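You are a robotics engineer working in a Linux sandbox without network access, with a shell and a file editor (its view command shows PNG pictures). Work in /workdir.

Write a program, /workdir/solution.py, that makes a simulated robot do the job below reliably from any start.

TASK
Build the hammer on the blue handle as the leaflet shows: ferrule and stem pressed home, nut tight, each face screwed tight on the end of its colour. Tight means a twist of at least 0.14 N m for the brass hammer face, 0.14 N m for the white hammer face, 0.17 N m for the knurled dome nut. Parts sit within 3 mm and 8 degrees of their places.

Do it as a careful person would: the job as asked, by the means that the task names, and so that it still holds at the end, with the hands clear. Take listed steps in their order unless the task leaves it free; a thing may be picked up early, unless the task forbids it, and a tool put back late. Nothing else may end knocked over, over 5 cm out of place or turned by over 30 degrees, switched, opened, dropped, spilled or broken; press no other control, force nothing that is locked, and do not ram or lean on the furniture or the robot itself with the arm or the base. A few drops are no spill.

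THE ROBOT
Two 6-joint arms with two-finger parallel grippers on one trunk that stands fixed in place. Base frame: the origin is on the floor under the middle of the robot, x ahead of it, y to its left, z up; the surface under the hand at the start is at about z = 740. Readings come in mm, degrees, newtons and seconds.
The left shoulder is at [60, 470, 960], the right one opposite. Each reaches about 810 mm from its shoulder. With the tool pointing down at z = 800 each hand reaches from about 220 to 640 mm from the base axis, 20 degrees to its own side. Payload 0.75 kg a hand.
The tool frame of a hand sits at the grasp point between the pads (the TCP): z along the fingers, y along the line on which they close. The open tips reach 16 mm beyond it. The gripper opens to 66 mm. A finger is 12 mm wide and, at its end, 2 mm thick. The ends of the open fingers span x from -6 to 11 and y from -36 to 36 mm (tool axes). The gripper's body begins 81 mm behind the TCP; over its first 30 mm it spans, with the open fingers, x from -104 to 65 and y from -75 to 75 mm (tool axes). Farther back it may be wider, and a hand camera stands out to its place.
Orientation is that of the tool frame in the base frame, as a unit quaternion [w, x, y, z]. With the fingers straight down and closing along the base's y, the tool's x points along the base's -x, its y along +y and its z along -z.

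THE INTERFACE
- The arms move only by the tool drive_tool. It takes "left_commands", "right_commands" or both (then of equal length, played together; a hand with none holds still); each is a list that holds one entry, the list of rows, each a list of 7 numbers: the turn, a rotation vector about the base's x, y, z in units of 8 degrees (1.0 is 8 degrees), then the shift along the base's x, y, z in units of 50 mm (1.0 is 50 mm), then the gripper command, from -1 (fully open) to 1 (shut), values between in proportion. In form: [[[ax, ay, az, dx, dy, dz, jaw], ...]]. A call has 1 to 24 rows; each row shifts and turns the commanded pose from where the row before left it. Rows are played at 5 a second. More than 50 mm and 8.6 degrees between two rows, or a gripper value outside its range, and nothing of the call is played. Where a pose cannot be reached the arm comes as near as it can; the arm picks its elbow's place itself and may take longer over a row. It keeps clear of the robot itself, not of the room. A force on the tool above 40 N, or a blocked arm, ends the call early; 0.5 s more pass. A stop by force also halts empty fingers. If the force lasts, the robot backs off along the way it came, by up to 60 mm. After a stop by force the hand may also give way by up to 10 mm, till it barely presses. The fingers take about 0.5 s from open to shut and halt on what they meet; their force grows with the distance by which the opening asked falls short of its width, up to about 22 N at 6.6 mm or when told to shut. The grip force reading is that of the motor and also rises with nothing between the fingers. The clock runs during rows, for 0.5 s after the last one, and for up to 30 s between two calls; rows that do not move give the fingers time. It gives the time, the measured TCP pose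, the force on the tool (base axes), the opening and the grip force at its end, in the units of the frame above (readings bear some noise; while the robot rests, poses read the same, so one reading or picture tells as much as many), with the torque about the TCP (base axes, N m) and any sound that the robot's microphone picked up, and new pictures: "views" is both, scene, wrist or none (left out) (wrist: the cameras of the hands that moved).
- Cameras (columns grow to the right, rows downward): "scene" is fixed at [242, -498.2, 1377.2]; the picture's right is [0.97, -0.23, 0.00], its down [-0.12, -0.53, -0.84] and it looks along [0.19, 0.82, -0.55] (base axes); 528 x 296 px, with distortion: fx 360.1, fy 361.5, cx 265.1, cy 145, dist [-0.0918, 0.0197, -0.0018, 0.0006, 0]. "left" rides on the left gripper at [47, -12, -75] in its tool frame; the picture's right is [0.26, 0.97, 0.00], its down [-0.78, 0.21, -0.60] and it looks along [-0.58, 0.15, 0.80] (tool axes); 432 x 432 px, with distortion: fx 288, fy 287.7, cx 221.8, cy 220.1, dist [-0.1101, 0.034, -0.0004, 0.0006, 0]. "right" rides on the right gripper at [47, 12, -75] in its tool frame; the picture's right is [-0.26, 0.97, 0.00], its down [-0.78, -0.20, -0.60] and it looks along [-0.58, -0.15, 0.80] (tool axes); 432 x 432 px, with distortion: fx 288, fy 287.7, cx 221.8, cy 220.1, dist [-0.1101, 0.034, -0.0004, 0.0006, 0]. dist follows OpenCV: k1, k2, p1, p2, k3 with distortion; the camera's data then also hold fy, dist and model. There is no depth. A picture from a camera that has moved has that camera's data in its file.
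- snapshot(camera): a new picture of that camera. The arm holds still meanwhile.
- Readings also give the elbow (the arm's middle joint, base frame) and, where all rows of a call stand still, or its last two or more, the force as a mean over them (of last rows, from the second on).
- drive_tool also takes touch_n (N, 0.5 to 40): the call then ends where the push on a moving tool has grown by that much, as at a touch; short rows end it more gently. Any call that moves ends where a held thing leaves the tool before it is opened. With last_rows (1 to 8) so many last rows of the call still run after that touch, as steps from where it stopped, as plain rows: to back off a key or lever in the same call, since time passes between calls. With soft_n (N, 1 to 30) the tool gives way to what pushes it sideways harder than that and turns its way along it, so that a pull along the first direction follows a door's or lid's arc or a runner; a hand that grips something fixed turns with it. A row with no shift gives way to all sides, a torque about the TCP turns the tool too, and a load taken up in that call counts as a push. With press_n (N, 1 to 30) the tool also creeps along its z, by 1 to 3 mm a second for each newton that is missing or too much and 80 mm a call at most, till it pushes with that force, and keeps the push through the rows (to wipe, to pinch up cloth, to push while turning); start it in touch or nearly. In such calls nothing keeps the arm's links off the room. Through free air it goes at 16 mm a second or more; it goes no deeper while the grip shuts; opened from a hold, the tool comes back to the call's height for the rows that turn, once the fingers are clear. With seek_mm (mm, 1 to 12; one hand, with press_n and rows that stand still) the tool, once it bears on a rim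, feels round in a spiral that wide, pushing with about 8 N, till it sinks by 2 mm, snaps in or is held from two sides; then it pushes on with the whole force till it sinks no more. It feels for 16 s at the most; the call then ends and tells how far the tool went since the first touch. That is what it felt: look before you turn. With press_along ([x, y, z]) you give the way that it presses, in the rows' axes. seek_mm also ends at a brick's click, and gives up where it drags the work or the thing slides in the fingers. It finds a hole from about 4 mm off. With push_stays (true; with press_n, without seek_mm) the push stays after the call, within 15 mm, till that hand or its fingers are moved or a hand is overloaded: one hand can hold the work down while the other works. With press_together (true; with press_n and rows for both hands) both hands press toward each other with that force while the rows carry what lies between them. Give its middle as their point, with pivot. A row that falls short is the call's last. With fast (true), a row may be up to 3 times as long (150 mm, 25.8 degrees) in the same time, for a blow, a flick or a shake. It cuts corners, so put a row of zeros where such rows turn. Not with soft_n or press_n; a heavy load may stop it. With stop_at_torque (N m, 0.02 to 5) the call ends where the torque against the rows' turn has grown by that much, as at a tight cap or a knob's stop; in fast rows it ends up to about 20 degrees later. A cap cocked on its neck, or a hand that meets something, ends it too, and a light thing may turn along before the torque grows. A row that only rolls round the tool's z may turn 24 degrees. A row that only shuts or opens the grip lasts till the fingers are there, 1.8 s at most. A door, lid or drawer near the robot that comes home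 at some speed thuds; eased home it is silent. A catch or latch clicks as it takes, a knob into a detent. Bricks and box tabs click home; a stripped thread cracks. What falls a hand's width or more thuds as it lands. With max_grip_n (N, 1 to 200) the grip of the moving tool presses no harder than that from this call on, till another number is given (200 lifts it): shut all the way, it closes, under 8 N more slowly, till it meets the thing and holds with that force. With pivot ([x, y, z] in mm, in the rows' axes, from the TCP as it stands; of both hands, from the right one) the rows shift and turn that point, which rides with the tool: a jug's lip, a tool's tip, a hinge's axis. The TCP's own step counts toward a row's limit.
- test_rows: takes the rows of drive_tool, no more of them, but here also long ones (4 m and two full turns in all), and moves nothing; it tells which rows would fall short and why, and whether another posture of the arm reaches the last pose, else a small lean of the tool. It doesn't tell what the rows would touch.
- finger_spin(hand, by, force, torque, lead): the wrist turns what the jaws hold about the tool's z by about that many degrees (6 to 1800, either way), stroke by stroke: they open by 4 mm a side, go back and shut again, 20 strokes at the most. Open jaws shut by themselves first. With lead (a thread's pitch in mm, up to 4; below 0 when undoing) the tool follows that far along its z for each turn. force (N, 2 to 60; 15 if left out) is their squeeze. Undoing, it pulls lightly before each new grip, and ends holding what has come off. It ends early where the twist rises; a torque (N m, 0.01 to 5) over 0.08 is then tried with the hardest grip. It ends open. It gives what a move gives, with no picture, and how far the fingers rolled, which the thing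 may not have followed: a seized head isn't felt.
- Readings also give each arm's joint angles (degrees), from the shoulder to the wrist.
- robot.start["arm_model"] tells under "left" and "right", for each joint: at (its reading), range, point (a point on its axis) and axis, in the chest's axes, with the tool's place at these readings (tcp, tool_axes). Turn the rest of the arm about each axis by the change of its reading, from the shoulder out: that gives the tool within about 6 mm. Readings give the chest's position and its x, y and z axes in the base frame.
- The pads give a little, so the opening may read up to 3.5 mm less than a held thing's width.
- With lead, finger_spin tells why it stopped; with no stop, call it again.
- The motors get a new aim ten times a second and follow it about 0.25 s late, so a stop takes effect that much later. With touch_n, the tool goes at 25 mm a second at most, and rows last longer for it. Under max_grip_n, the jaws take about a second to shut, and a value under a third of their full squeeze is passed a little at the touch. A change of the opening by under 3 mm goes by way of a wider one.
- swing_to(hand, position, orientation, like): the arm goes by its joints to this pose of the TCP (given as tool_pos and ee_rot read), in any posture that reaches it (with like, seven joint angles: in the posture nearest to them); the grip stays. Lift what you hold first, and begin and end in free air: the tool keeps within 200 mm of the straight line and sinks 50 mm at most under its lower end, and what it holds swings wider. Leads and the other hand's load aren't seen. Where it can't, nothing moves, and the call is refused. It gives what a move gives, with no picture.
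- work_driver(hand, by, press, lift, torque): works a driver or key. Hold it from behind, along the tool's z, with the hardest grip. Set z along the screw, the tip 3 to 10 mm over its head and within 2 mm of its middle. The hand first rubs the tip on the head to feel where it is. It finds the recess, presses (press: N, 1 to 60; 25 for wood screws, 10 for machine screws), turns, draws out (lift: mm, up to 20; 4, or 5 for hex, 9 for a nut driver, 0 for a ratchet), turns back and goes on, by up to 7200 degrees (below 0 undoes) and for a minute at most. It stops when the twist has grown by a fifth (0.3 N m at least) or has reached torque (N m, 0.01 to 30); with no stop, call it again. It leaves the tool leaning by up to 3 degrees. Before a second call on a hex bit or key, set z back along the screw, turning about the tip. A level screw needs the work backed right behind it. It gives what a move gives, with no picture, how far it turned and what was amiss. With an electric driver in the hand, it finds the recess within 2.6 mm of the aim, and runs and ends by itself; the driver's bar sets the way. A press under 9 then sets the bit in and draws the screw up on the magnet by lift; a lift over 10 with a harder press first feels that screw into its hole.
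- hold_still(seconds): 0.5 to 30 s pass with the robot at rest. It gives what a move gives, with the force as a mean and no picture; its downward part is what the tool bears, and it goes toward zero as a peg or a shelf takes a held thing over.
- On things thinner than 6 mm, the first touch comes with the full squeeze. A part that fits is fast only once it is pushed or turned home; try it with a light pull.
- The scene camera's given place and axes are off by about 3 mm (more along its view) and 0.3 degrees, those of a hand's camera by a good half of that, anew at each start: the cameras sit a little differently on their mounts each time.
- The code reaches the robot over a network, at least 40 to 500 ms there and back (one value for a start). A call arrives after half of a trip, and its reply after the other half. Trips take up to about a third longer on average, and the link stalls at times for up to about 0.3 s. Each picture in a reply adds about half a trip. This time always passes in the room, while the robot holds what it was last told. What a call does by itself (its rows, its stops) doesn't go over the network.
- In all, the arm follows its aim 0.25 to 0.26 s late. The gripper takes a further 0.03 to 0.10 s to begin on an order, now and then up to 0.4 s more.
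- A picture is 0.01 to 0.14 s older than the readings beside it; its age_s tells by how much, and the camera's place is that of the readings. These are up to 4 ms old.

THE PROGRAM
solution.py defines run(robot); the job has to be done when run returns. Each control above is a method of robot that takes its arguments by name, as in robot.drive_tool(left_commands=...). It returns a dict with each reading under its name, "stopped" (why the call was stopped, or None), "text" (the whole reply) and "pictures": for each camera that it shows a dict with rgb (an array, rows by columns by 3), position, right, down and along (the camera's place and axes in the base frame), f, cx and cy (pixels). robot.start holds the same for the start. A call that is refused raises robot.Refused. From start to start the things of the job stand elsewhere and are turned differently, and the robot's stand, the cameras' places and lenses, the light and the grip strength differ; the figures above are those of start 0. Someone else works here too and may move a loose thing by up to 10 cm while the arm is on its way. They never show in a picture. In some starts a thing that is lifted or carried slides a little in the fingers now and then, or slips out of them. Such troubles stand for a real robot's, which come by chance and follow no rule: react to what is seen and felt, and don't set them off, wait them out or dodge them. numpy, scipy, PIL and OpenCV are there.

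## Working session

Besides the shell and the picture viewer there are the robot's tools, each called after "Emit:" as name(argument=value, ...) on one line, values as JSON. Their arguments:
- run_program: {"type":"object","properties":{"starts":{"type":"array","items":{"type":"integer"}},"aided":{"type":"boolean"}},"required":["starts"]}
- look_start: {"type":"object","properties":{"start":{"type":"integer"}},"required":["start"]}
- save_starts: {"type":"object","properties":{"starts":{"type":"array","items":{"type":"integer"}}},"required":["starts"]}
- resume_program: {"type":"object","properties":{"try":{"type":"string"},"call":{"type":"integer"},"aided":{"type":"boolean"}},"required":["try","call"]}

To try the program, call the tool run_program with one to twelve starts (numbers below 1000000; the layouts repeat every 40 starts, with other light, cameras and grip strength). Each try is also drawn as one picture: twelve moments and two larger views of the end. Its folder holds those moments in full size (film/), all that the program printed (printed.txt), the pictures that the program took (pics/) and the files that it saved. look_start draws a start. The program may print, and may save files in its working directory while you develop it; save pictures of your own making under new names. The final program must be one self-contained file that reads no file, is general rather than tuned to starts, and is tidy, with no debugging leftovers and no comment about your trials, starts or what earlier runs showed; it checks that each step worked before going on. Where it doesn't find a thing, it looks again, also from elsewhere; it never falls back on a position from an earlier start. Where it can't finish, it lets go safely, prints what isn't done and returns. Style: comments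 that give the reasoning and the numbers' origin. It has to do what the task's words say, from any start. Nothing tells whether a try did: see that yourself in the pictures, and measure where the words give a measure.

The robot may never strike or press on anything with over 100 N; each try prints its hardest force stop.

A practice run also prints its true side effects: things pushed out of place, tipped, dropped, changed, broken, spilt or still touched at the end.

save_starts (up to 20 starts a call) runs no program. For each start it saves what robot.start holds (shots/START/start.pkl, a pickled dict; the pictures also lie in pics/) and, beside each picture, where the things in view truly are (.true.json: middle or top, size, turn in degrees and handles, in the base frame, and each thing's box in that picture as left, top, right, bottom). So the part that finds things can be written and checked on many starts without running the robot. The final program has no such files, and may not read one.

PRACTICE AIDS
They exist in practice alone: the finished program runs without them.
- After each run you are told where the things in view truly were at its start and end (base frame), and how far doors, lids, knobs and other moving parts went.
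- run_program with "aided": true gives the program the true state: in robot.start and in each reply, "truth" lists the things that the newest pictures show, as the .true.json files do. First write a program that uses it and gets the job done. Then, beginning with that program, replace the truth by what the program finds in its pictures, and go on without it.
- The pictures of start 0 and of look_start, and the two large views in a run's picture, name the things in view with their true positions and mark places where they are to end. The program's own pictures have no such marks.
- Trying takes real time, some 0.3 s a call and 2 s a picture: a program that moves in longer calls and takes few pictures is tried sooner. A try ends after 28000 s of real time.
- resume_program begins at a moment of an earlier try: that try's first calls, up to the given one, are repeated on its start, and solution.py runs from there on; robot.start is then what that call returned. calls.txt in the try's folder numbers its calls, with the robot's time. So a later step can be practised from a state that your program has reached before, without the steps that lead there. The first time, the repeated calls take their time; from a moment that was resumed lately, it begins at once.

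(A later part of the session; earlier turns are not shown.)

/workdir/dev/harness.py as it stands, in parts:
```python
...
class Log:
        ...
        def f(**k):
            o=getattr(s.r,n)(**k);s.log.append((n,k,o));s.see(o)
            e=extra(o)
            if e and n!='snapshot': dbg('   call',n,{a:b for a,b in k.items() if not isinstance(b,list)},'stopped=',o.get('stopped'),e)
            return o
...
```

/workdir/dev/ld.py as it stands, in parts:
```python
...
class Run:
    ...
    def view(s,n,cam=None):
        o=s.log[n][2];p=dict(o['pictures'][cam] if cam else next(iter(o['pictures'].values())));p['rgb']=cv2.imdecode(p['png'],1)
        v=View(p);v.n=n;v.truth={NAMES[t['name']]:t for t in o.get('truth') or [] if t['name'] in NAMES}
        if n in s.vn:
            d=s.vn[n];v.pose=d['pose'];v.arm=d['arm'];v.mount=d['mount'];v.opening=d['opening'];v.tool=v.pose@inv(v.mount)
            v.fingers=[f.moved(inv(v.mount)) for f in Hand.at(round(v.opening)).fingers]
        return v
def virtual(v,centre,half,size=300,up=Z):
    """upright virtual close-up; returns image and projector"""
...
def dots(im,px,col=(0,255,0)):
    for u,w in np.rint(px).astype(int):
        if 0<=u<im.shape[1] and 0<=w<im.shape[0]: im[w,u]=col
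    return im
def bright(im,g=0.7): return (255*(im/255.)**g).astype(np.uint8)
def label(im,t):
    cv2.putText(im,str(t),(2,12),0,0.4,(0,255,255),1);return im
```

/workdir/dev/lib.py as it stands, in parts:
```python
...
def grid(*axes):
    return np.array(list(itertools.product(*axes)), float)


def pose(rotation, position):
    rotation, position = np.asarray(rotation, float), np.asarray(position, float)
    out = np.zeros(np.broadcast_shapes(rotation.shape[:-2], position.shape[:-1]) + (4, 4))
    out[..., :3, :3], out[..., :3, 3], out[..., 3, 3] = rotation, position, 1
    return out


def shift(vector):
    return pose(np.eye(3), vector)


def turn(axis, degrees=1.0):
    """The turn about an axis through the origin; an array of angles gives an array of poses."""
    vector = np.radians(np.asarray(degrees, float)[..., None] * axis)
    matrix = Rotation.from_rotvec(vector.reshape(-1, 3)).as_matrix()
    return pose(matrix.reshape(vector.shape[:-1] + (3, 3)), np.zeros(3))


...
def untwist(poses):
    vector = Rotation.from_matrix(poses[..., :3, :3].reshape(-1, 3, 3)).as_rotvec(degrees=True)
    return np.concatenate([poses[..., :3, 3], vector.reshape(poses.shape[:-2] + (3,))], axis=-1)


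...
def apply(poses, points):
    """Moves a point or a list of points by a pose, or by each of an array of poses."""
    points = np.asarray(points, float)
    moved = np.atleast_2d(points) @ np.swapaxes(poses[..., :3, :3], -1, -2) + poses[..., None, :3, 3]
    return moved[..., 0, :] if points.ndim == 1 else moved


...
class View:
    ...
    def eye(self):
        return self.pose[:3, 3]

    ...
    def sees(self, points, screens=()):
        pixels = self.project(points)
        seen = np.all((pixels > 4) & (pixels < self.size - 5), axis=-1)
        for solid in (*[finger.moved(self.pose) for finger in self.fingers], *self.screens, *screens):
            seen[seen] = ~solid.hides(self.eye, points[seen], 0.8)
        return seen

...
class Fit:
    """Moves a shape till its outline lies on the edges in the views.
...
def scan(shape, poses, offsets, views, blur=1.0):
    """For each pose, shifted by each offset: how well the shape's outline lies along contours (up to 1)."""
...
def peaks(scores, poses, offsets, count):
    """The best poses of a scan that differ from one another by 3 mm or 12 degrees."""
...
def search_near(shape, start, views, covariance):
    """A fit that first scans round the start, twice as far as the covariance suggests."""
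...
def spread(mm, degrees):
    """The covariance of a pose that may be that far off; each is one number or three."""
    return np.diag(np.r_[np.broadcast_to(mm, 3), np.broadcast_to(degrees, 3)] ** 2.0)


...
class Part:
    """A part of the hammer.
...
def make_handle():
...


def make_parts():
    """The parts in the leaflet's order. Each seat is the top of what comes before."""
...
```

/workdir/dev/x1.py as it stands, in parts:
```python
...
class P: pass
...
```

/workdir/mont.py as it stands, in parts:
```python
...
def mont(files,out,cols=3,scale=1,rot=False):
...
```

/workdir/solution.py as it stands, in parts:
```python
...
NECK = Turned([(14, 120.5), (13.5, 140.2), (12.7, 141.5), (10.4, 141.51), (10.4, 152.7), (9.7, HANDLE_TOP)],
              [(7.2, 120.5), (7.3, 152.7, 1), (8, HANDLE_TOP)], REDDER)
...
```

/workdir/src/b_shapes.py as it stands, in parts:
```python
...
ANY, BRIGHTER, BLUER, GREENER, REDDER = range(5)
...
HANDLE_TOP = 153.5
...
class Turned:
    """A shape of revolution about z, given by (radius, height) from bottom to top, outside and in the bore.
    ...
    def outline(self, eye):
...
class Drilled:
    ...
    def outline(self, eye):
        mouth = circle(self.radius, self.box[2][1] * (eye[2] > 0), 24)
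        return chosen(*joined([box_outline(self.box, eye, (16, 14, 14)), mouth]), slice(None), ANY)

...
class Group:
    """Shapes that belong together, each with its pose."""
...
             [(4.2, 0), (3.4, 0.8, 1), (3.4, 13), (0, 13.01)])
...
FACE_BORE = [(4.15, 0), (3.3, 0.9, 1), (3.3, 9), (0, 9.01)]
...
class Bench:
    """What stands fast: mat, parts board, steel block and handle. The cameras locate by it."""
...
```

```bash
cd /workdir && cat dev/harness.py dev/xc.py dev/xs.py dev/x9.py dev/x10.py dev/ld.py dev/fake.py build.py show.sh dev/ed.py
```

```text
import pickle, time, traceback, zlib
np.set_printoptions(precision=2,suppress=True,linewidth=220)
NAMES={'hammer ferrule':'ferrule','steel hammer stem':'stem','copper neck sleeve':'sleeve','black hammer head':'head','knurled dome nut':'nut','brass hammer face':'brass face','white hammer face':'white face','drilled hammer handle':'handle','steel holding block':'block'}
def extra(o):
    return ' | '.join(l for l in o['text'].split('\n') if l and not l.startswith(('left_','right_','chest','time_s','left joints','right joints','stops so far')))
class Log:
    def __init__(s,robot):
        s.r=robot;s.start=robot.start;s.Refused=robot.Refused;s.log=[('start',{},robot.start)];s.truth={};s.notes=[];s.see(robot.start);s.f=open('dbg.txt','w');s.t0=time.time()
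    def see(s,o):
        for t in o.get('truth') or []:
            if t['name'] in NAMES: s.truth[NAMES[t['name']]]=dict(t,n=len(s.log)-1)
            if t['name']=='hammer parts board': s.H=np.array(t['centre'])+(10,0,-7)
    def __getattr__(s,n):
        def f(**k):
            o=getattr(s.r,n)(**k);s.log.append((n,k,o));s.see(o)
            e=extra(o)
            if e and n!='snapshot': dbg('   call',n,{a:b for a,b in k.items() if not isinstance(b,list)},'stopped=',o.get('stopped'),e)
            return o
        return f
    def save(s):
        for n,k,o in s.log:
            for p in (o.get('pictures') or {}).values():
                if 'rgb' in p: p['png']=cv2.imencode('.png',np.asarray(p.pop('rgb')))[1]
        pickle.dump((s.log,s.notes),open('log.pkl','wb'))
def dbg(*a):
    print(f'[{len(LOG.log)-1}]',*a,file=LOG.f,flush=True)
def note(kind,**k): LOG.notes.append(dict(k,kind=kind,n=len(LOG.log)-1))
_snap=Arm.snapshot
def snap(self):
    v=_snap(self);v.n=len(LOG.log)-1;note('view',arm=self.name,pose=v.pose,mount=self.mount,opening=self.opening,of=v.n);return v
Arm.snapshot=snap
_sight=Arm.sight_bench
def sight(self,view):
    before=self.calibration.tool(view.joints);n0=len(self.calibration.sightings)
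    fit=_sight(self,view)
    dbg('   sight',self.name,view.n,'n',fit.count,'sup %.2f'%fit.support,'used',len(self.calibration.sightings)-n0,'chg',untwist(inv(before)@self.calibration.tool(view.joints)))
    for v in self.views: note('view',arm=self.name,pose=v.pose,mount=self.mount,of=v.n)
    return fit
Arm.sight_bench=sight
def truth(name):
    t=LOG.truth[name];H=np.array(LOG.H)
    return t['centre']-H
def tr(name):
    if name not in LOG.truth: return ''
    t=LOG.truth[name];return f"TRUTH {name} {truth(name)} tilt {t['tilt']} yaw {t['yaw']}"+('' if t['n']==len(LOG.log)-1 else ' OLD')
_sl=Arm.sight_load
def sl(a):
    f=_sl(a);dbg('inhand',a.name,'at',apply(a.grip,a.held.hold),'pitch %.1f'%pitch_of(a.grip),'w',a.opening,f.count,round(f.support,2),'centre',apply(f.pose,Z*a.held.shape.length/2),'tilt %.1f'%angle(f.pose[:3,2],Z),tr(a.held.name));note('fit',name=a.held.name,pose=f.pose,views=[a.views[-1].n]);return f
Arm.sight_load=sl
def wrap(name,show=lambda r:''):
    f=globals()[name]
    def g(*a,**k):
        dbg('>',name,*[x.name for x in a if hasattr(x,'name')],'t %.0f'%next(o['time_s'] for _,_,o in LOG.log[::-1] if 'time_s' in o));r=f(*a,**k)
        if show(r): dbg('<',name,show(r))
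        return r
    globals()[name]=g
for n_ in ('take','release','put_down','hand_over','bring','pass_ledge','press_home'): wrap(n_)
wrap('plan_grasp',lambda g:f'{g.cost:.1f} {g.arm.name} pitch {pitch_of(g.grip):.0f} open {g.opening:.0f}' if g.arm else 'none')
def checkpoint(cell):
    d=dict(cell={k:v for k,v in cell.__dict__.items() if isinstance(v,np.ndarray)},parts=[(p.pose,p.mounted) for p in cell.parts],truth=LOG.truth,H=getattr(LOG,'H',None),arms=[{**{k:v for k,v in a.__dict__.items() if k not in('cell','calibration','views','held')},'cal':a.calibration.__dict__,'held':a.held.name if a.held else None} for a in cell.arms])
    n=len(LOG.log)-1;pickle.dump(d,open(f'ck{n}.pkl','wb'));dbg('checkpoint',n)
def restore(robot):
    global cell
    import base64;d=pickle.loads(base64.b64decode(CK));cell=object.__new__(Cell);cell.__dict__.update(d['cell'],robot=robot,reply=robot.start,parts=make_parts(),arms=[],sounds=[],clutter=[],random=np.random.default_rng(0))
    if 'handle' in d['cell']: cell.hammer=cell.handle
    cell.handle=make_handle()
    LOG.truth={**{k:dict(t,n=-1) for k,t in d['truth'].items()},**LOG.truth};LOG.H=d['H']
    for p,P in zip(cell.parts,d['parts']): p.pose,p.mounted=P
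    for s in d['arms']:
        a=object.__new__(Arm);a.__dict__.update(s);a.cell=cell;a.calibration=object.__new__(Calibration);a.calibration.__dict__.update(s['cal']);a.views=deque(maxlen=12);a.held=next((p for p in cell.parts if p.name==s['held']),None);cell.arms.append(a)
    return cell
_run=globals().get('run')
def run(robot):
    global LOG
    LOG=Log(robot)
    try: globals().get('main',_run)(LOG)
    except Exception: dbg(traceback.format_exc());print(traceback.format_exc().splitlines()[-1])
    finally:
        print('calls',len(LOG.log),'real %.0f cpu %.0f'%(time.time()-LOG.t0,time.process_time()));LOG.save()
def cam_poses(arm,target,dist,elev,azims,rolls=np.arange(-180,180,20)):
    out=[]
    for a in azims:
        d=np.array([np.cos(np.radians(a))*np.cos(np.radians(elev)),np.sin(np.radians(a))*np.cos(np.radians(elev)),np.sin(np.radians(elev))])
        out.append(frame(target+dist*d,-d)@turn(Z,rolls))
    return np.concatenate(out)
def pickview(arm,cams,gap=15):
    q=arm.calibration.joints(cams@inv(arm.mount));q=q[leeway(q)>3]
    if not len(q): return None
    q=q[arm.clearance(q,arm.cell.solids()+arm.other.solids())>gap]
    if not len(q): return None
    return q[sweep(q,arm.joints).argmin()]
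def calibrate(cell):
    for a in cell.arms: a.aim(a.joints+a.lead.mean(0))
    for a in cell.arms[::-1]: a.travel(cell.PARK[a.name])
    for a,s in zip(cell.arms,(1,-1)):
        vs=[]
        for t,d,e,az,r in [((-20,90*s,0),400,75,130*s,0),((-20,60*s,0),350,60,150*s,60),((-30,0,0),380,70,100*s,-60),((-40,100*s,0),300,88,100*s,100)]:
            q=a.calibration.joints(cam_poses(a,np.array(t),d,e,[az-20,az,az+20])@inv(a.mount));q=q[leeway(q)>3]
            q=q[a.clearance(q,cell.solids())>24] if len(q) else q
            if not len(q): dbg('no view');continue
            a.travel(q[abs(q[:,5]-r).argmin()]);vs.append(a.snapshot())
        m0=a.mount;f=a.find_mount(vs);dbg('mount',f.support,untwist(inv(m0)@a.mount))
        for v in vs: a.sight_bench(v)
        dbg(a.calibration.error)
        a.travel(cell.PARK[a.name])

def setup(robot):
    global cell
    cell=Cell(robot);calibrate(cell)
    for p in cell.parts: fromtruth(p)
    vs=[v for a in cell.arms for v in a.views]
    poses=[Leaflet.stood(155,y) for y in range(-6,7,2)];off=grid(range(-30,60,2),range(-40,41,3),[0])
    f=Fit(Leaflet,peaks(scan(Leaflet,poses,off,vs),poses,off,1)[0],vs,spread((3,5,3),(0.5,0.5,2)),(4,3,2));cell.leaflet=f.pose;dbg('leaflet',f.support,untwist(f.pose))
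    return cell
def fromtruth(p):
    t=LOG.truth[p.name];p.pose=shift(truth(p.name))@turn(X,180*((p.name=='white face')!=(t['tilt']>150)))@shift(-Z*p.shape.length/2)
def st(a,t=''):
    s=f"{t} {a.name} w {a.opening} F {a.reading('ft_force')} Tq {a.reading('torque')}"
    if a.held is not None: P=a.tool@a.grip;s+=f" part {P[:3,3]} ax {np.degrees(P[:3,2])}"
    else: s+=f" tool {a.tool[:3,3]}"
    dbg(s)
def locate(cell,p):
    if p.pose is None or norm(apply(p.pose,Z*p.shape.length/2)-truth(p.name))>6 and p.name!='head' and truth(p.name)[2]<30+30*(p.name=='stem'): fromtruth(p)
def still_there(cell,p,v):
    if norm(apply(p.pose,Z*p.shape.length/2)-truth(p.name))>6: return False
    f=search_near(p.shape,p.pose,[v],spread((2,2,0.02),(0.1,0.1,5 if p.name=='head' else .01)));p.pose=f.pose;dbg('seen',p.name,f.move,f.support);return True
def twirl(a,axis,deg,lead=0,**o):
    f=np.linspace(0,1,int(abs(deg)/5)+2)[1:]
    tools=axis@shift(-np.outer(f*lead*deg/360,Z))@turn(Z,-deg*f)@inv(axis)@a.tool
    q=a.calibration.joints(tools);ok=np.cumprod((leeway(q)>0)&(abs(np.diff(q,axis=0,prepend=[a.joints])).max(1)<30))>0
    dbg('twirl',deg*ok.mean())
    if ok.any(): return a.follow(q[ok],free=False,**o)
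def tz(a): return float(a.reading('torque')@a.read_pose[:3,2])
def T(a,*names):
    v=a.snapshot();dbg(a.name[0],'w',a.opening,'F',a.reading('ft_force'),'tz %.3f lag %.2f'%(tz(a),(a.command-a.joints)[5]),'J6 %.0f'%a.joints[5],'pt',apply(a.tool,12*Z),*[tr(n)[6:] for n in names]);return v
def roll(a,to,step=23,rest=1,**o):
    goal=np.r_[a.command[:5],to]
    return a.play(np.linspace(a.command,goal,int(abs(to-a.command[5])/step)+2)[1:],rest,**o)
def spun(tool):
    return [Solid.cylinder(r,zs).moved(tool) for r,zs in ((28,(-5,17)),(55,(-70,-5)),(85,(-92,-68)),(118,(-170,-92)))]
def spin_tool(a,part,at):
    """least-leaning tool pose whose z axis passes through the part's hold point"""
    c=apply(at,part.hold);sh=a.calibration.links(a.joints)[0][:3,3];ax=at[:3,2]
    side=unit(np.cross(ax,sh-c))
    tools=shift(c)@turn(side,np.arange(0,25,0.5))@frame(0*Z,-ax)@shift(-part.depth*Z)
    q=a.calibration.joints(tools@twist(a.calibration.error[12:]));q[:,5]=0
    k=np.argmax(leeway(q)>0);return q[k],k*0.5
def hold_handle(a,keep_off):
    h=cell.handle;h.pose=cell.hammer
    grips=np.array([h.grip(p)@shift(dz*Z)@h.rolls for p in (*range(60,111,10),*range(-110,-59,10)) for dz in (0,12)]).reshape(-1,4,4)
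    tools=h.pose@inv(grips)
    c=a.awkwardness(np.array([tools@shift(-b*Z) for b in (h.approach,30,0)]),cell.surroundings()+cell.hammer_solids()[2:]+keep_off,50)
    k=c.argmin();dbg('hold',c[k],pitch_of(grips[k]),a.calibration.joints(tools[k]),tools[k][:3,3],tools[k][:3,0])
    a.open(50);a.travel(tools[k]@shift(-h.approach*Z));a.look();take(a,h,tools[k])
def sight_hammer(views):
    head=cell.parts[3]
    f=Fit(HEAD,cell.hammer@head.seat,views,spread((0.4,0.4,0.3),(1.5,1.5,6)),(10,7,4,3,2,2),cell.hammer@shift(5*Z))
    cell.hammer=f.pose@inv(head.seat);dbg('hammer',f.count,round(f.support,2),untwist(cell.hammer),apply(f.pose,13*Z),tr('head'));note('fit',name='head',pose=f.pose,views=[v.n for v in views])
def hold_head(a,keep_off):
    h=cell.parts[3];h.pose=cell.hammer@h.seat
    grips=np.array([shift((Hand.PAD_X,0,16))@turn(Y,180+p)@shift(-12*Z)@turn(Z,f) for p in (70,80,90,100,-70,-80,-90,-100) for f in (90,-90)])
    tools=h.pose@inv(grips);h.approach=50
    c=a.awkwardness(np.array([tools@shift(-b*Z) for b in (h.approach,30,0)]),cell.surroundings()+cell.hammer_solids()[:2]+keep_off,50)
    k=c.argmin();dbg('hold',c[k],pitch_of(grips[k]),a.calibration.joints(tools[k]),tools[k][:3,3],tools[k][:3,0])
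    a.open(50);a.travel(tools[k]@shift(-h.approach*Z));sight_hammer([a.look()]);h.pose=cell.hammer@h.seat;take(a,h,h.pose@inv(grips[k]))
def settle(a,at,point):
    for _ in range(4):
        if abs(a.place(point,at)[0][2])>1: a.advance(point,at,0)
        a.centre(point,at,0.8,2)
    dbg('settle',a.place(point,at)[0])
def S(a,t='',names=('nut','stem','sleeve','handle')):
    R=a.other;a.snapshot()
    dbg(t,'w',a.opening,R.opening,'tz %.3f lag %.2f'%(tz(a),(a.command-a.joints)[5]),'J6 %.1f'%a.joints[5],'in hand',apply(inv(a.tool),truth(names[0])),'yaw',*[int(LOG.truth[n]['yaw']) for n in names])
def main(robot):
    if 'CK' in globals(): cell=restore(robot)
    else:
        cell=setup(robot)
        for p in cell.parts[1:]: move_aside(cell,p)
        for p in cell.parts[:4]: slide_on(cell,p);dbg(tr(p.name),tr('handle'))
        checkpoint(cell)
    L,R=cell.arms;p=cell.parts[4]
    a=fetch(cell,p)
    q,lean=spin_tool(L,p,shift(9*Z)@p.seat);dbg(q,lean)
    seat=best_seat(a,p,a.grip)[1]
    a.travel(seat@shift((11+30)*Z)@inv(a.grip)@shift(-15*X))
    hold_handle(R,spun(L.calibration.tool(q)))
    sight_hammer([a.look()])
    seat=bring(a);foot=a.grip[:3,3];cell.seat=seat;checkpoint(cell)
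    T(a,'nut','head','handle')
    a.advance(foot,seat,8-4);T(a,'nut','head','handle');R.snapshot()
    twirl(a,seat,90,1.25);T(a,'nut','head','handle')
    a.open(36);T(a,'nut','head','handle');a.held=None;p.mounted=True;p.pose=seat
    checkpoint(cell)
    for k in range(10):
        c=truth('nut');at=shift(c-9*Z)
        q,lean=spin_tool(L,p,at);q[5]=L.joints[5]
        L.follow([q],10,4);L.centre(p.depth*Z,at,1)
        roll(L,-160);L.open(0);T(L,'nut')
        o=roll(L,160,rest=0);T(L,'nut','head','handle')
        L.open(36);L.snapshot()
        if k in (3,5): checkpoint(cell)
def main(robot):
    cell=restore(robot);L,R=cell.arms;p=cell.parts[4];R.held=cell.handle
    L.open(50);release(R);sight_hammer([L.look()])
    hold_head(R,spun(L.tool)[1:])
    T(L,'nut');at=shift(truth('nut')-1*Z)
    settle(L,at,np.array([4,0,12.5]));checkpoint(cell);L.open(0);S(L)
    for k in range(12):
        roll(L,L.command[5]+(2 if k<6 else 5),rest=2);S(L)
    for k in range(4):
        roll(L,L.command[5]-2,rest=2);S(L,'back')
import sys; sys.path.insert(0,'/workdir/dev')
from lib import *
import pickle,glob
from mont import mont
np.set_printoptions(precision=2,suppress=True,linewidth=220)
NAMES={'hammer ferrule':'ferrule','steel hammer stem':'stem','copper neck sleeve':'sleeve','black hammer head':'head','knurled dome nut':'nut','brass hammer face':'brass face','white hammer face':'white face','drilled hammer handle':'handle','steel holding block':'block'}
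class Run:
    def __init__(s,name):
        s.name=name;s.log,s.notes=pickle.load(open(f'/workdir/runs/{name}/log.pkl','rb'))
        s.vn={}
        for n in s.notes:
            if n['kind']=='view': s.vn[n['of']]={**s.vn.get(n['of'],{}),**n}
    def view(s,n,cam=None):
        o=s.log[n][2];p=dict(o['pictures'][cam] if cam else next(iter(o['pictures'].values())));p['rgb']=cv2.imdecode(p['png'],1)
        v=View(p);v.n=n;v.truth={NAMES[t['name']]:t for t in o.get('truth') or [] if t['name'] in NAMES}
        if n in s.vn:
            d=s.vn[n];v.pose=d['pose'];v.arm=d['arm'];v.mount=d['mount'];v.opening=d['opening'];v.tool=v.pose@inv(v.mount)
            v.fingers=[f.moved(inv(v.mount)) for f in Hand.at(round(v.opening)).fingers]
        return v
def virtual(v,centre,half,size=300,up=Z):
    """upright virtual close-up; returns image and projector"""
    F=frame(v.eye,centre-v.eye,np.cross(centre-v.eye,up)+1e-6);d=norm(centre-v.eye)
    g=(np.arange(size)+.5)/size*2*half-half;xx,yy=np.meshgrid(g,g)
    px=v.project(apply(F,np.stack([xx,yy,0*xx+d],-1).reshape(-1,3))).reshape(size,size,2).astype(np.float32)
    im=cv2.remap(v.rgb,px[...,0],px[...,1],cv2.INTER_CUBIC)[...,::-1].copy()
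    def pr(P):
        c=apply(inv(F),P);return (c[...,:2]/c[...,2:]*d+half)/(2*half)*size-.5
    return im,pr
def dots(im,px,col=(0,255,0)):
    for u,w in np.rint(px).astype(int):
        if 0<=u<im.shape[1] and 0<=w<im.shape[0]: im[w,u]=col
    return im
def bright(im,g=0.7): return (255*(im/255.)**g).astype(np.uint8)
def label(im,t):
    cv2.putText(im,str(t),(2,12),0,0.4,(0,255,255),1);return im
from dev.ld import *
import json,types
def fake(start):
    r=types.SimpleNamespace(start=pickle.load(open(f'/workdir/shots/{start}/start.pkl','rb')))
    c=Cell(r);c.parts=make_parts();return c
def grip_of(part,phi,cx=3,k=0):
    h,d=part.holds[k];return shift([cx,0,d])@turn(Y,180+np.asarray(phi))@shift(-h*Z)
SEATS=[141.5,123.6,156.7,190.7,216.7]
def truths(start):
    out={}
    for f in sorted(glob.glob(f'/workdir/shots/{start}/pics/*.true.json')):
        d=json.load(open(f))
        for t in (d if isinstance(d,list) else d.get('things',d.get('truth'))):
            out[NAMES.get(t['name'],t['name'])]=t
    H=np.array(out['handle']['centre'])*[1,1,0]+[0,0,754]
    for t in out.values(): t['c']=t['centre']-H
    return out
def setposes(c,s):
    t=truths(s)
    for p in c.parts:
        d=t[p.name];C=d['c'];tilt=d['tilt'] if p.name!='head' else 0
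        out=np.array([-1.,0,0]) if C[0]<-135 and abs(C[1])<230 else np.array([0,np.sign(C[1]),0])
        if C[0]>115: out=-X
        ax=np.cross(Z,out)
        if p.name=='sleeve' and tilt>60: ax=out
        p.pose=shift(C)@turn(ax,tilt)@turn(X,180*(p.name=='white face'))@shift(-Z*p.shape.length/2);p.t=tilt
    c.leaflet=Leaflet.stood(150)
    if 'hammer leaflet' in t:
        l=t['hammer leaflet'];c.leaflet=shift(Y*l['c'][1])@Leaflet.stood(l['c'][0]-96.5,l['yaw']+90)
import sys,glob
parts=[open(f).read().strip('\n') for f in sorted(glob.glob('/workdir/src/*.py'))]
lib='\n\n\n'.join(parts)+'\n'
open('/workdir/dev/lib.py','w').write(lib)
if len(sys.argv)>1 and sys.argv[1]=='lib': sys.exit()
import base64
extra=''.join('\n\n'+(open(f).read() if f.endswith('.py') else 'CK=%r'%base64.b64encode(open(f,'rb').read())) for f in (['/workdir/dev/harness.py']+sys.argv[1:] if len(sys.argv)>1 else []))
compile(lib+extra,'solution.py','exec')
open('/workdir/solution.py','w').write(lib+extra)
# usage: show.sh RUNPREFIX [first-call] [width]
for r in runs/$1*; do echo "== $r"; python3 sq.py $r/dbg.txt | grep -v '> plan_grasp\|^~\|^File\|^try' | awk -v n=${2:-0} '{if (match($0,/^\[[0-9]+\]/)) k=substr($0,2,RLENGTH-2)+0; if (k>=n) print}' | cut -c1-${3:-170}; done
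def sub(f,a,b):
    import glob
    f=f if '/' in f else glob.glob('/workdir/src/'+f+'_*')[0]
    s=open(f).read();assert s.count(a)==1,(f,a,s.count(a));open(f,'w').write(s.replace(a,b))
```

```bash
cd /workdir
python3 - <<'E'
from dev.ed import sub
sub('b','''NECK = Turned([(14, 120.5), (13.5, 140.2), (12.7, 141.5), (10.4, 141.51), (10.4, 152.7), (9.7, HANDLE_TOP)],
              [(7.2, 120.5), (7.3, 152.7, 1), (8, HANDLE_TOP)], REDDER)''','''HANDLE = Turned([(0, 37), (12.2, 37.01), (12.9, 58), (14, 96), (14, 120), (13.5, 140.2), (12.7, 141.5), (10.4, 141.51),
                 (10.4, 152.7), (9.7, HANDLE_TOP)], [(0, 120), (7.2, 120.01), (7.3, 152.7, 1), (8, HANDLE_TOP)], REDDER)''')
sub('b','(9.2, 15.3)','(9.5, 15.3)')
sub('b','WHITE_FACE = Turned([(13.55, 0), (13.95, 0.55, 1), (14, 15.3), (13.1, 16.7), (11.5, 17.3)], FACE_BORE)','WHITE_FACE = Turned([(13.55, 0), (13.9, 0.55, 1), (13.9, 15.3), (13.3, 16.7), (11.5, 17.3)], FACE_BORE)')
sub('f','''    return Part("handle", NECK, np.eye(4), [], (118, 28.2, 8), solids=[Bench.handle, Bench.neck])''','''    handle = Part("handle", HANDLE, np.eye(4), [], (118, 28.2, 8), solids=[Bench.handle, Bench.neck])
    handle.mounted = True
    return handle''')
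sub('f','self.pose, self.mounted = None, False','self.pose, self.mounted, self.gap = None, False, 0.0')
sub('f','brass_end, [7.3]','brass_end, [7.8]');sub('f','white_end, [7.3]','white_end, [7.5]')
E
python3 build.py lib
cat > /tmp/t1.py <<'E'
from dev.ld import *
import time,sys
parts=make_parts();handle=make_handle()
def H_of(r):
    for n,k,o in r.log:
        for t in o.get('truth') or []:
            if t['name']=='hammer parts board': return np.array(t['centre'])+(10,0,-7)
def sight(members,hammer,view,screens=()):
    poses=hammer@turn(Z,np.arange(-40,41,5));offsets=grid(*[np.arange(-12,12.1,0.8)]*2,[0])
    firsts=[hammer,*peaks(scan(Group(members[-2:]),poses,offsets,[view]),poses,offsets,4)]
    return max((Fit(Group(members),turn(Z,untwist(f)[5]),[view],spread(0.5,(2,2,10)),(4,3,2,2),shift(15*Z),first=f) for f in firsts),key=lambda f:f.support)
ims=[]
for name,H in (('030_start13',(435,105,754)),('030_start23',(485,55,754)),('036_start13',(435,105,754))):
    r=Run(name);ns=[n for n in r.vn if n>(190 if name[2]=='0' else 0) and r.vn[n].get('arm')=='left' and r.vn[n]['opening']>30]
    for n in ns[::2][:7]:
        v=r.view(n);t=v.truth
        if 'nut' not in t or 'head' not in t or t['nut']['centre'][2]<950: continue
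        nut=np.array(t['nut']['centre'])-H;head=np.array(t['head']['centre'])-H
        gap=nut[2]-9-216.7
        mem=[(p.shape,p.seat) for p in [handle]+parts[:4]]+[(NUT,parts[4].seat@shift(gap*Z))]
        t0=time.time();f=sight(mem,np.eye(4),v)
        g=search_near(NUT,f.pose@mem[-1][1]@shift(2*Z),[v],spread((0.3,0.3,3),0.3))
        print(name,n,f.count,'%.2f'%f.support,'yaw %.1f'%untwist(f.pose)[5],'head',head,'err',apply(f.pose,203.7*Z)-head,'nut err',apply(g.pose,9*Z)-nut,'%.2f'%g.support,'%.1fs'%(time.time()-t0))
        im,pr=virtual(v,head,45,300);P=Group(mem).outline(apply(inv(f.pose),v.eye))[0];P=apply(f.pose,P);ims.append(label(dots(bright(im),pr(P[v.sees(P)])),n))
mont(ims[:15],'v/a.png',5,1,0)
E
rm -f v/*; python3 /tmp/t1.py
```

```text
030_start13 196 489 0.66 yaw 4.2 head [  1.   0. 204.] err [ 1.74 -0.85  1.91] nut err [ 1.07 -0.87  2.32] 0.79 0.9s
030_start13 213 484 0.60 yaw 4.7 head [  1.   2. 204.] err [-0.28 -0.29  0.53] nut err [-0.61 -0.34  0.75] 0.74 0.8s
030_start13 229 475 0.60 yaw 4.6 head [  1.   2. 204.] err [-0.18 -0.36  0.39] nut err [-0.52 -0.44  0.48] 0.75 0.9s
030_start13 246 490 0.58 yaw 5.1 head [  1.   3. 204.] err [-0.52 -0.41  0.55] nut err [ 0.05 -0.35  0.5 ] 0.68 0.9s
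030_start23 215 423 0.60 yaw -2.0 head [  0.   0. 204.] err [-1.05  0.1   0.91] nut err [-0.74  0.14  1.56] 0.71 0.9s
030_start23 234 436 0.52 yaw -2.6 head [  2.  -1. 204.] err [-0.71  1.05  0.98] nut err [-0.63 -0.19  0.54] 0.69 0.8s
036_start13 4 421 0.61 yaw -8.5 head [  5.   1. 204.] err [1.19 0.27 0.78] nut err [1.33 0.34 2.27] 0.76 0.9s
```

View /workdir/v/a.png

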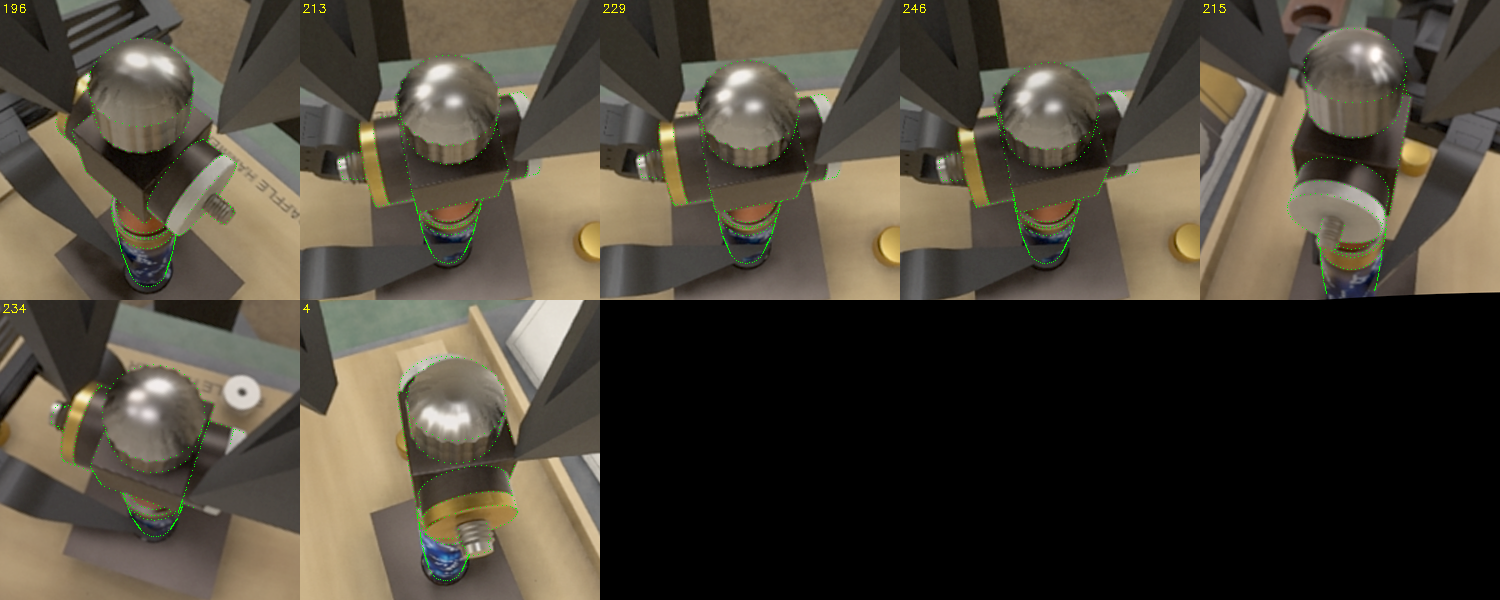

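```bash
cd /workdir && python3 - <<'E'
from dev.ed import sub
sub('b','NUT = Turned([(11.85, 0, 1), (11.85, 12, 1), (9.5, 15.3), (5, 17.5), (0, 18)],','NUT = Turned([(11.95, 0, 1), (11.95, 12, 1), (9.6, 15.3), (5, 17.5), (0, 18)],')
E
python3 build.py lib; sed -i 's/spread(0.5,(2,2,10))/spread((0.4,0.4,0.05),(2,2,10))/; s/spread((0.3,0.3,3),0.3)/spread((0.1,0.1,3),0.1)/; s/ns\[::2\]\[:7\]/ns/' /tmp/t1.py; python3 /tmp/t1.py
```

```text
030_start13 196 505 0.56 yaw 4.5 head [  1.   0. 204.] err [ 1.16 -1.41 -0.19] nut err [ 0.49 -1.44  1.27] 0.75 0.8s
030_start13 205 489 0.58 yaw 4.9 head [  1.   1. 204.] err [-0.27 -0.05 -0.25] nut err [-0.26  0.01  0.51] 0.69 0.7s
030_start13 213 485 0.59 yaw 4.6 head [  1.   2. 204.] err [-0.72 -0.32 -0.27] nut err [-0.91 -0.28  0.21] 0.72 0.7s
030_start13 221 487 0.56 yaw 5.0 head [  1.   2. 204.] err [-0.78 -0.58 -0.28] nut err [-0.96 -0.51  0.13] 0.67 0.7s
030_start13 229 479 0.59 yaw 4.9 head [  1.   2. 204.] err [-0.49 -0.41 -0.27] nut err [-0.67 -0.34  0.2 ] 0.73 0.8s
030_start13 238 487 0.55 yaw 4.9 head [  1.   2. 204.] err [-0.96 -0.62 -0.26] nut err [-1.16  0.42  0.31] 0.56 0.7s
030_start13 246 492 0.57 yaw 5.2 head [  1.   3. 204.] err [-0.95 -0.48 -0.29] nut err [-0.14 -0.29  0.1 ] 0.67 0.7s
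030_start23 215 425 0.60 yaw -2.3 head [  0.   0. 204.] err [-0.91 -0.5  -0.27] nut err [-0.82 -0.67  0.77] 0.66 0.7s
030_start23 225 396 0.52 yaw -3.0 head [  0.   0. 204.] err [-0.37  0.55 -0.28] nut err [-1.49  0.46 -0.13] 0.67 0.6s
030_start23 234 436 0.52 yaw -3.2 head [  2.  -1. 204.] err [-0.99  0.9  -0.28] nut err [-0.91 -0.33 -0.32] 0.70 0.6s
036_start13 4 423 0.62 yaw -8.5 head [  5.   1. 204.] err [ 1.26  0.67 -0.33] nut err [1.79 1.76 0.36] 0.65 0.6s
036_start13 18 424 0.58 yaw -6.9 head [  4.   0. 204.] err [ 0.97  0.75 -0.31] nut err [1.35 1.66 0.33] 0.63 0.6s
```

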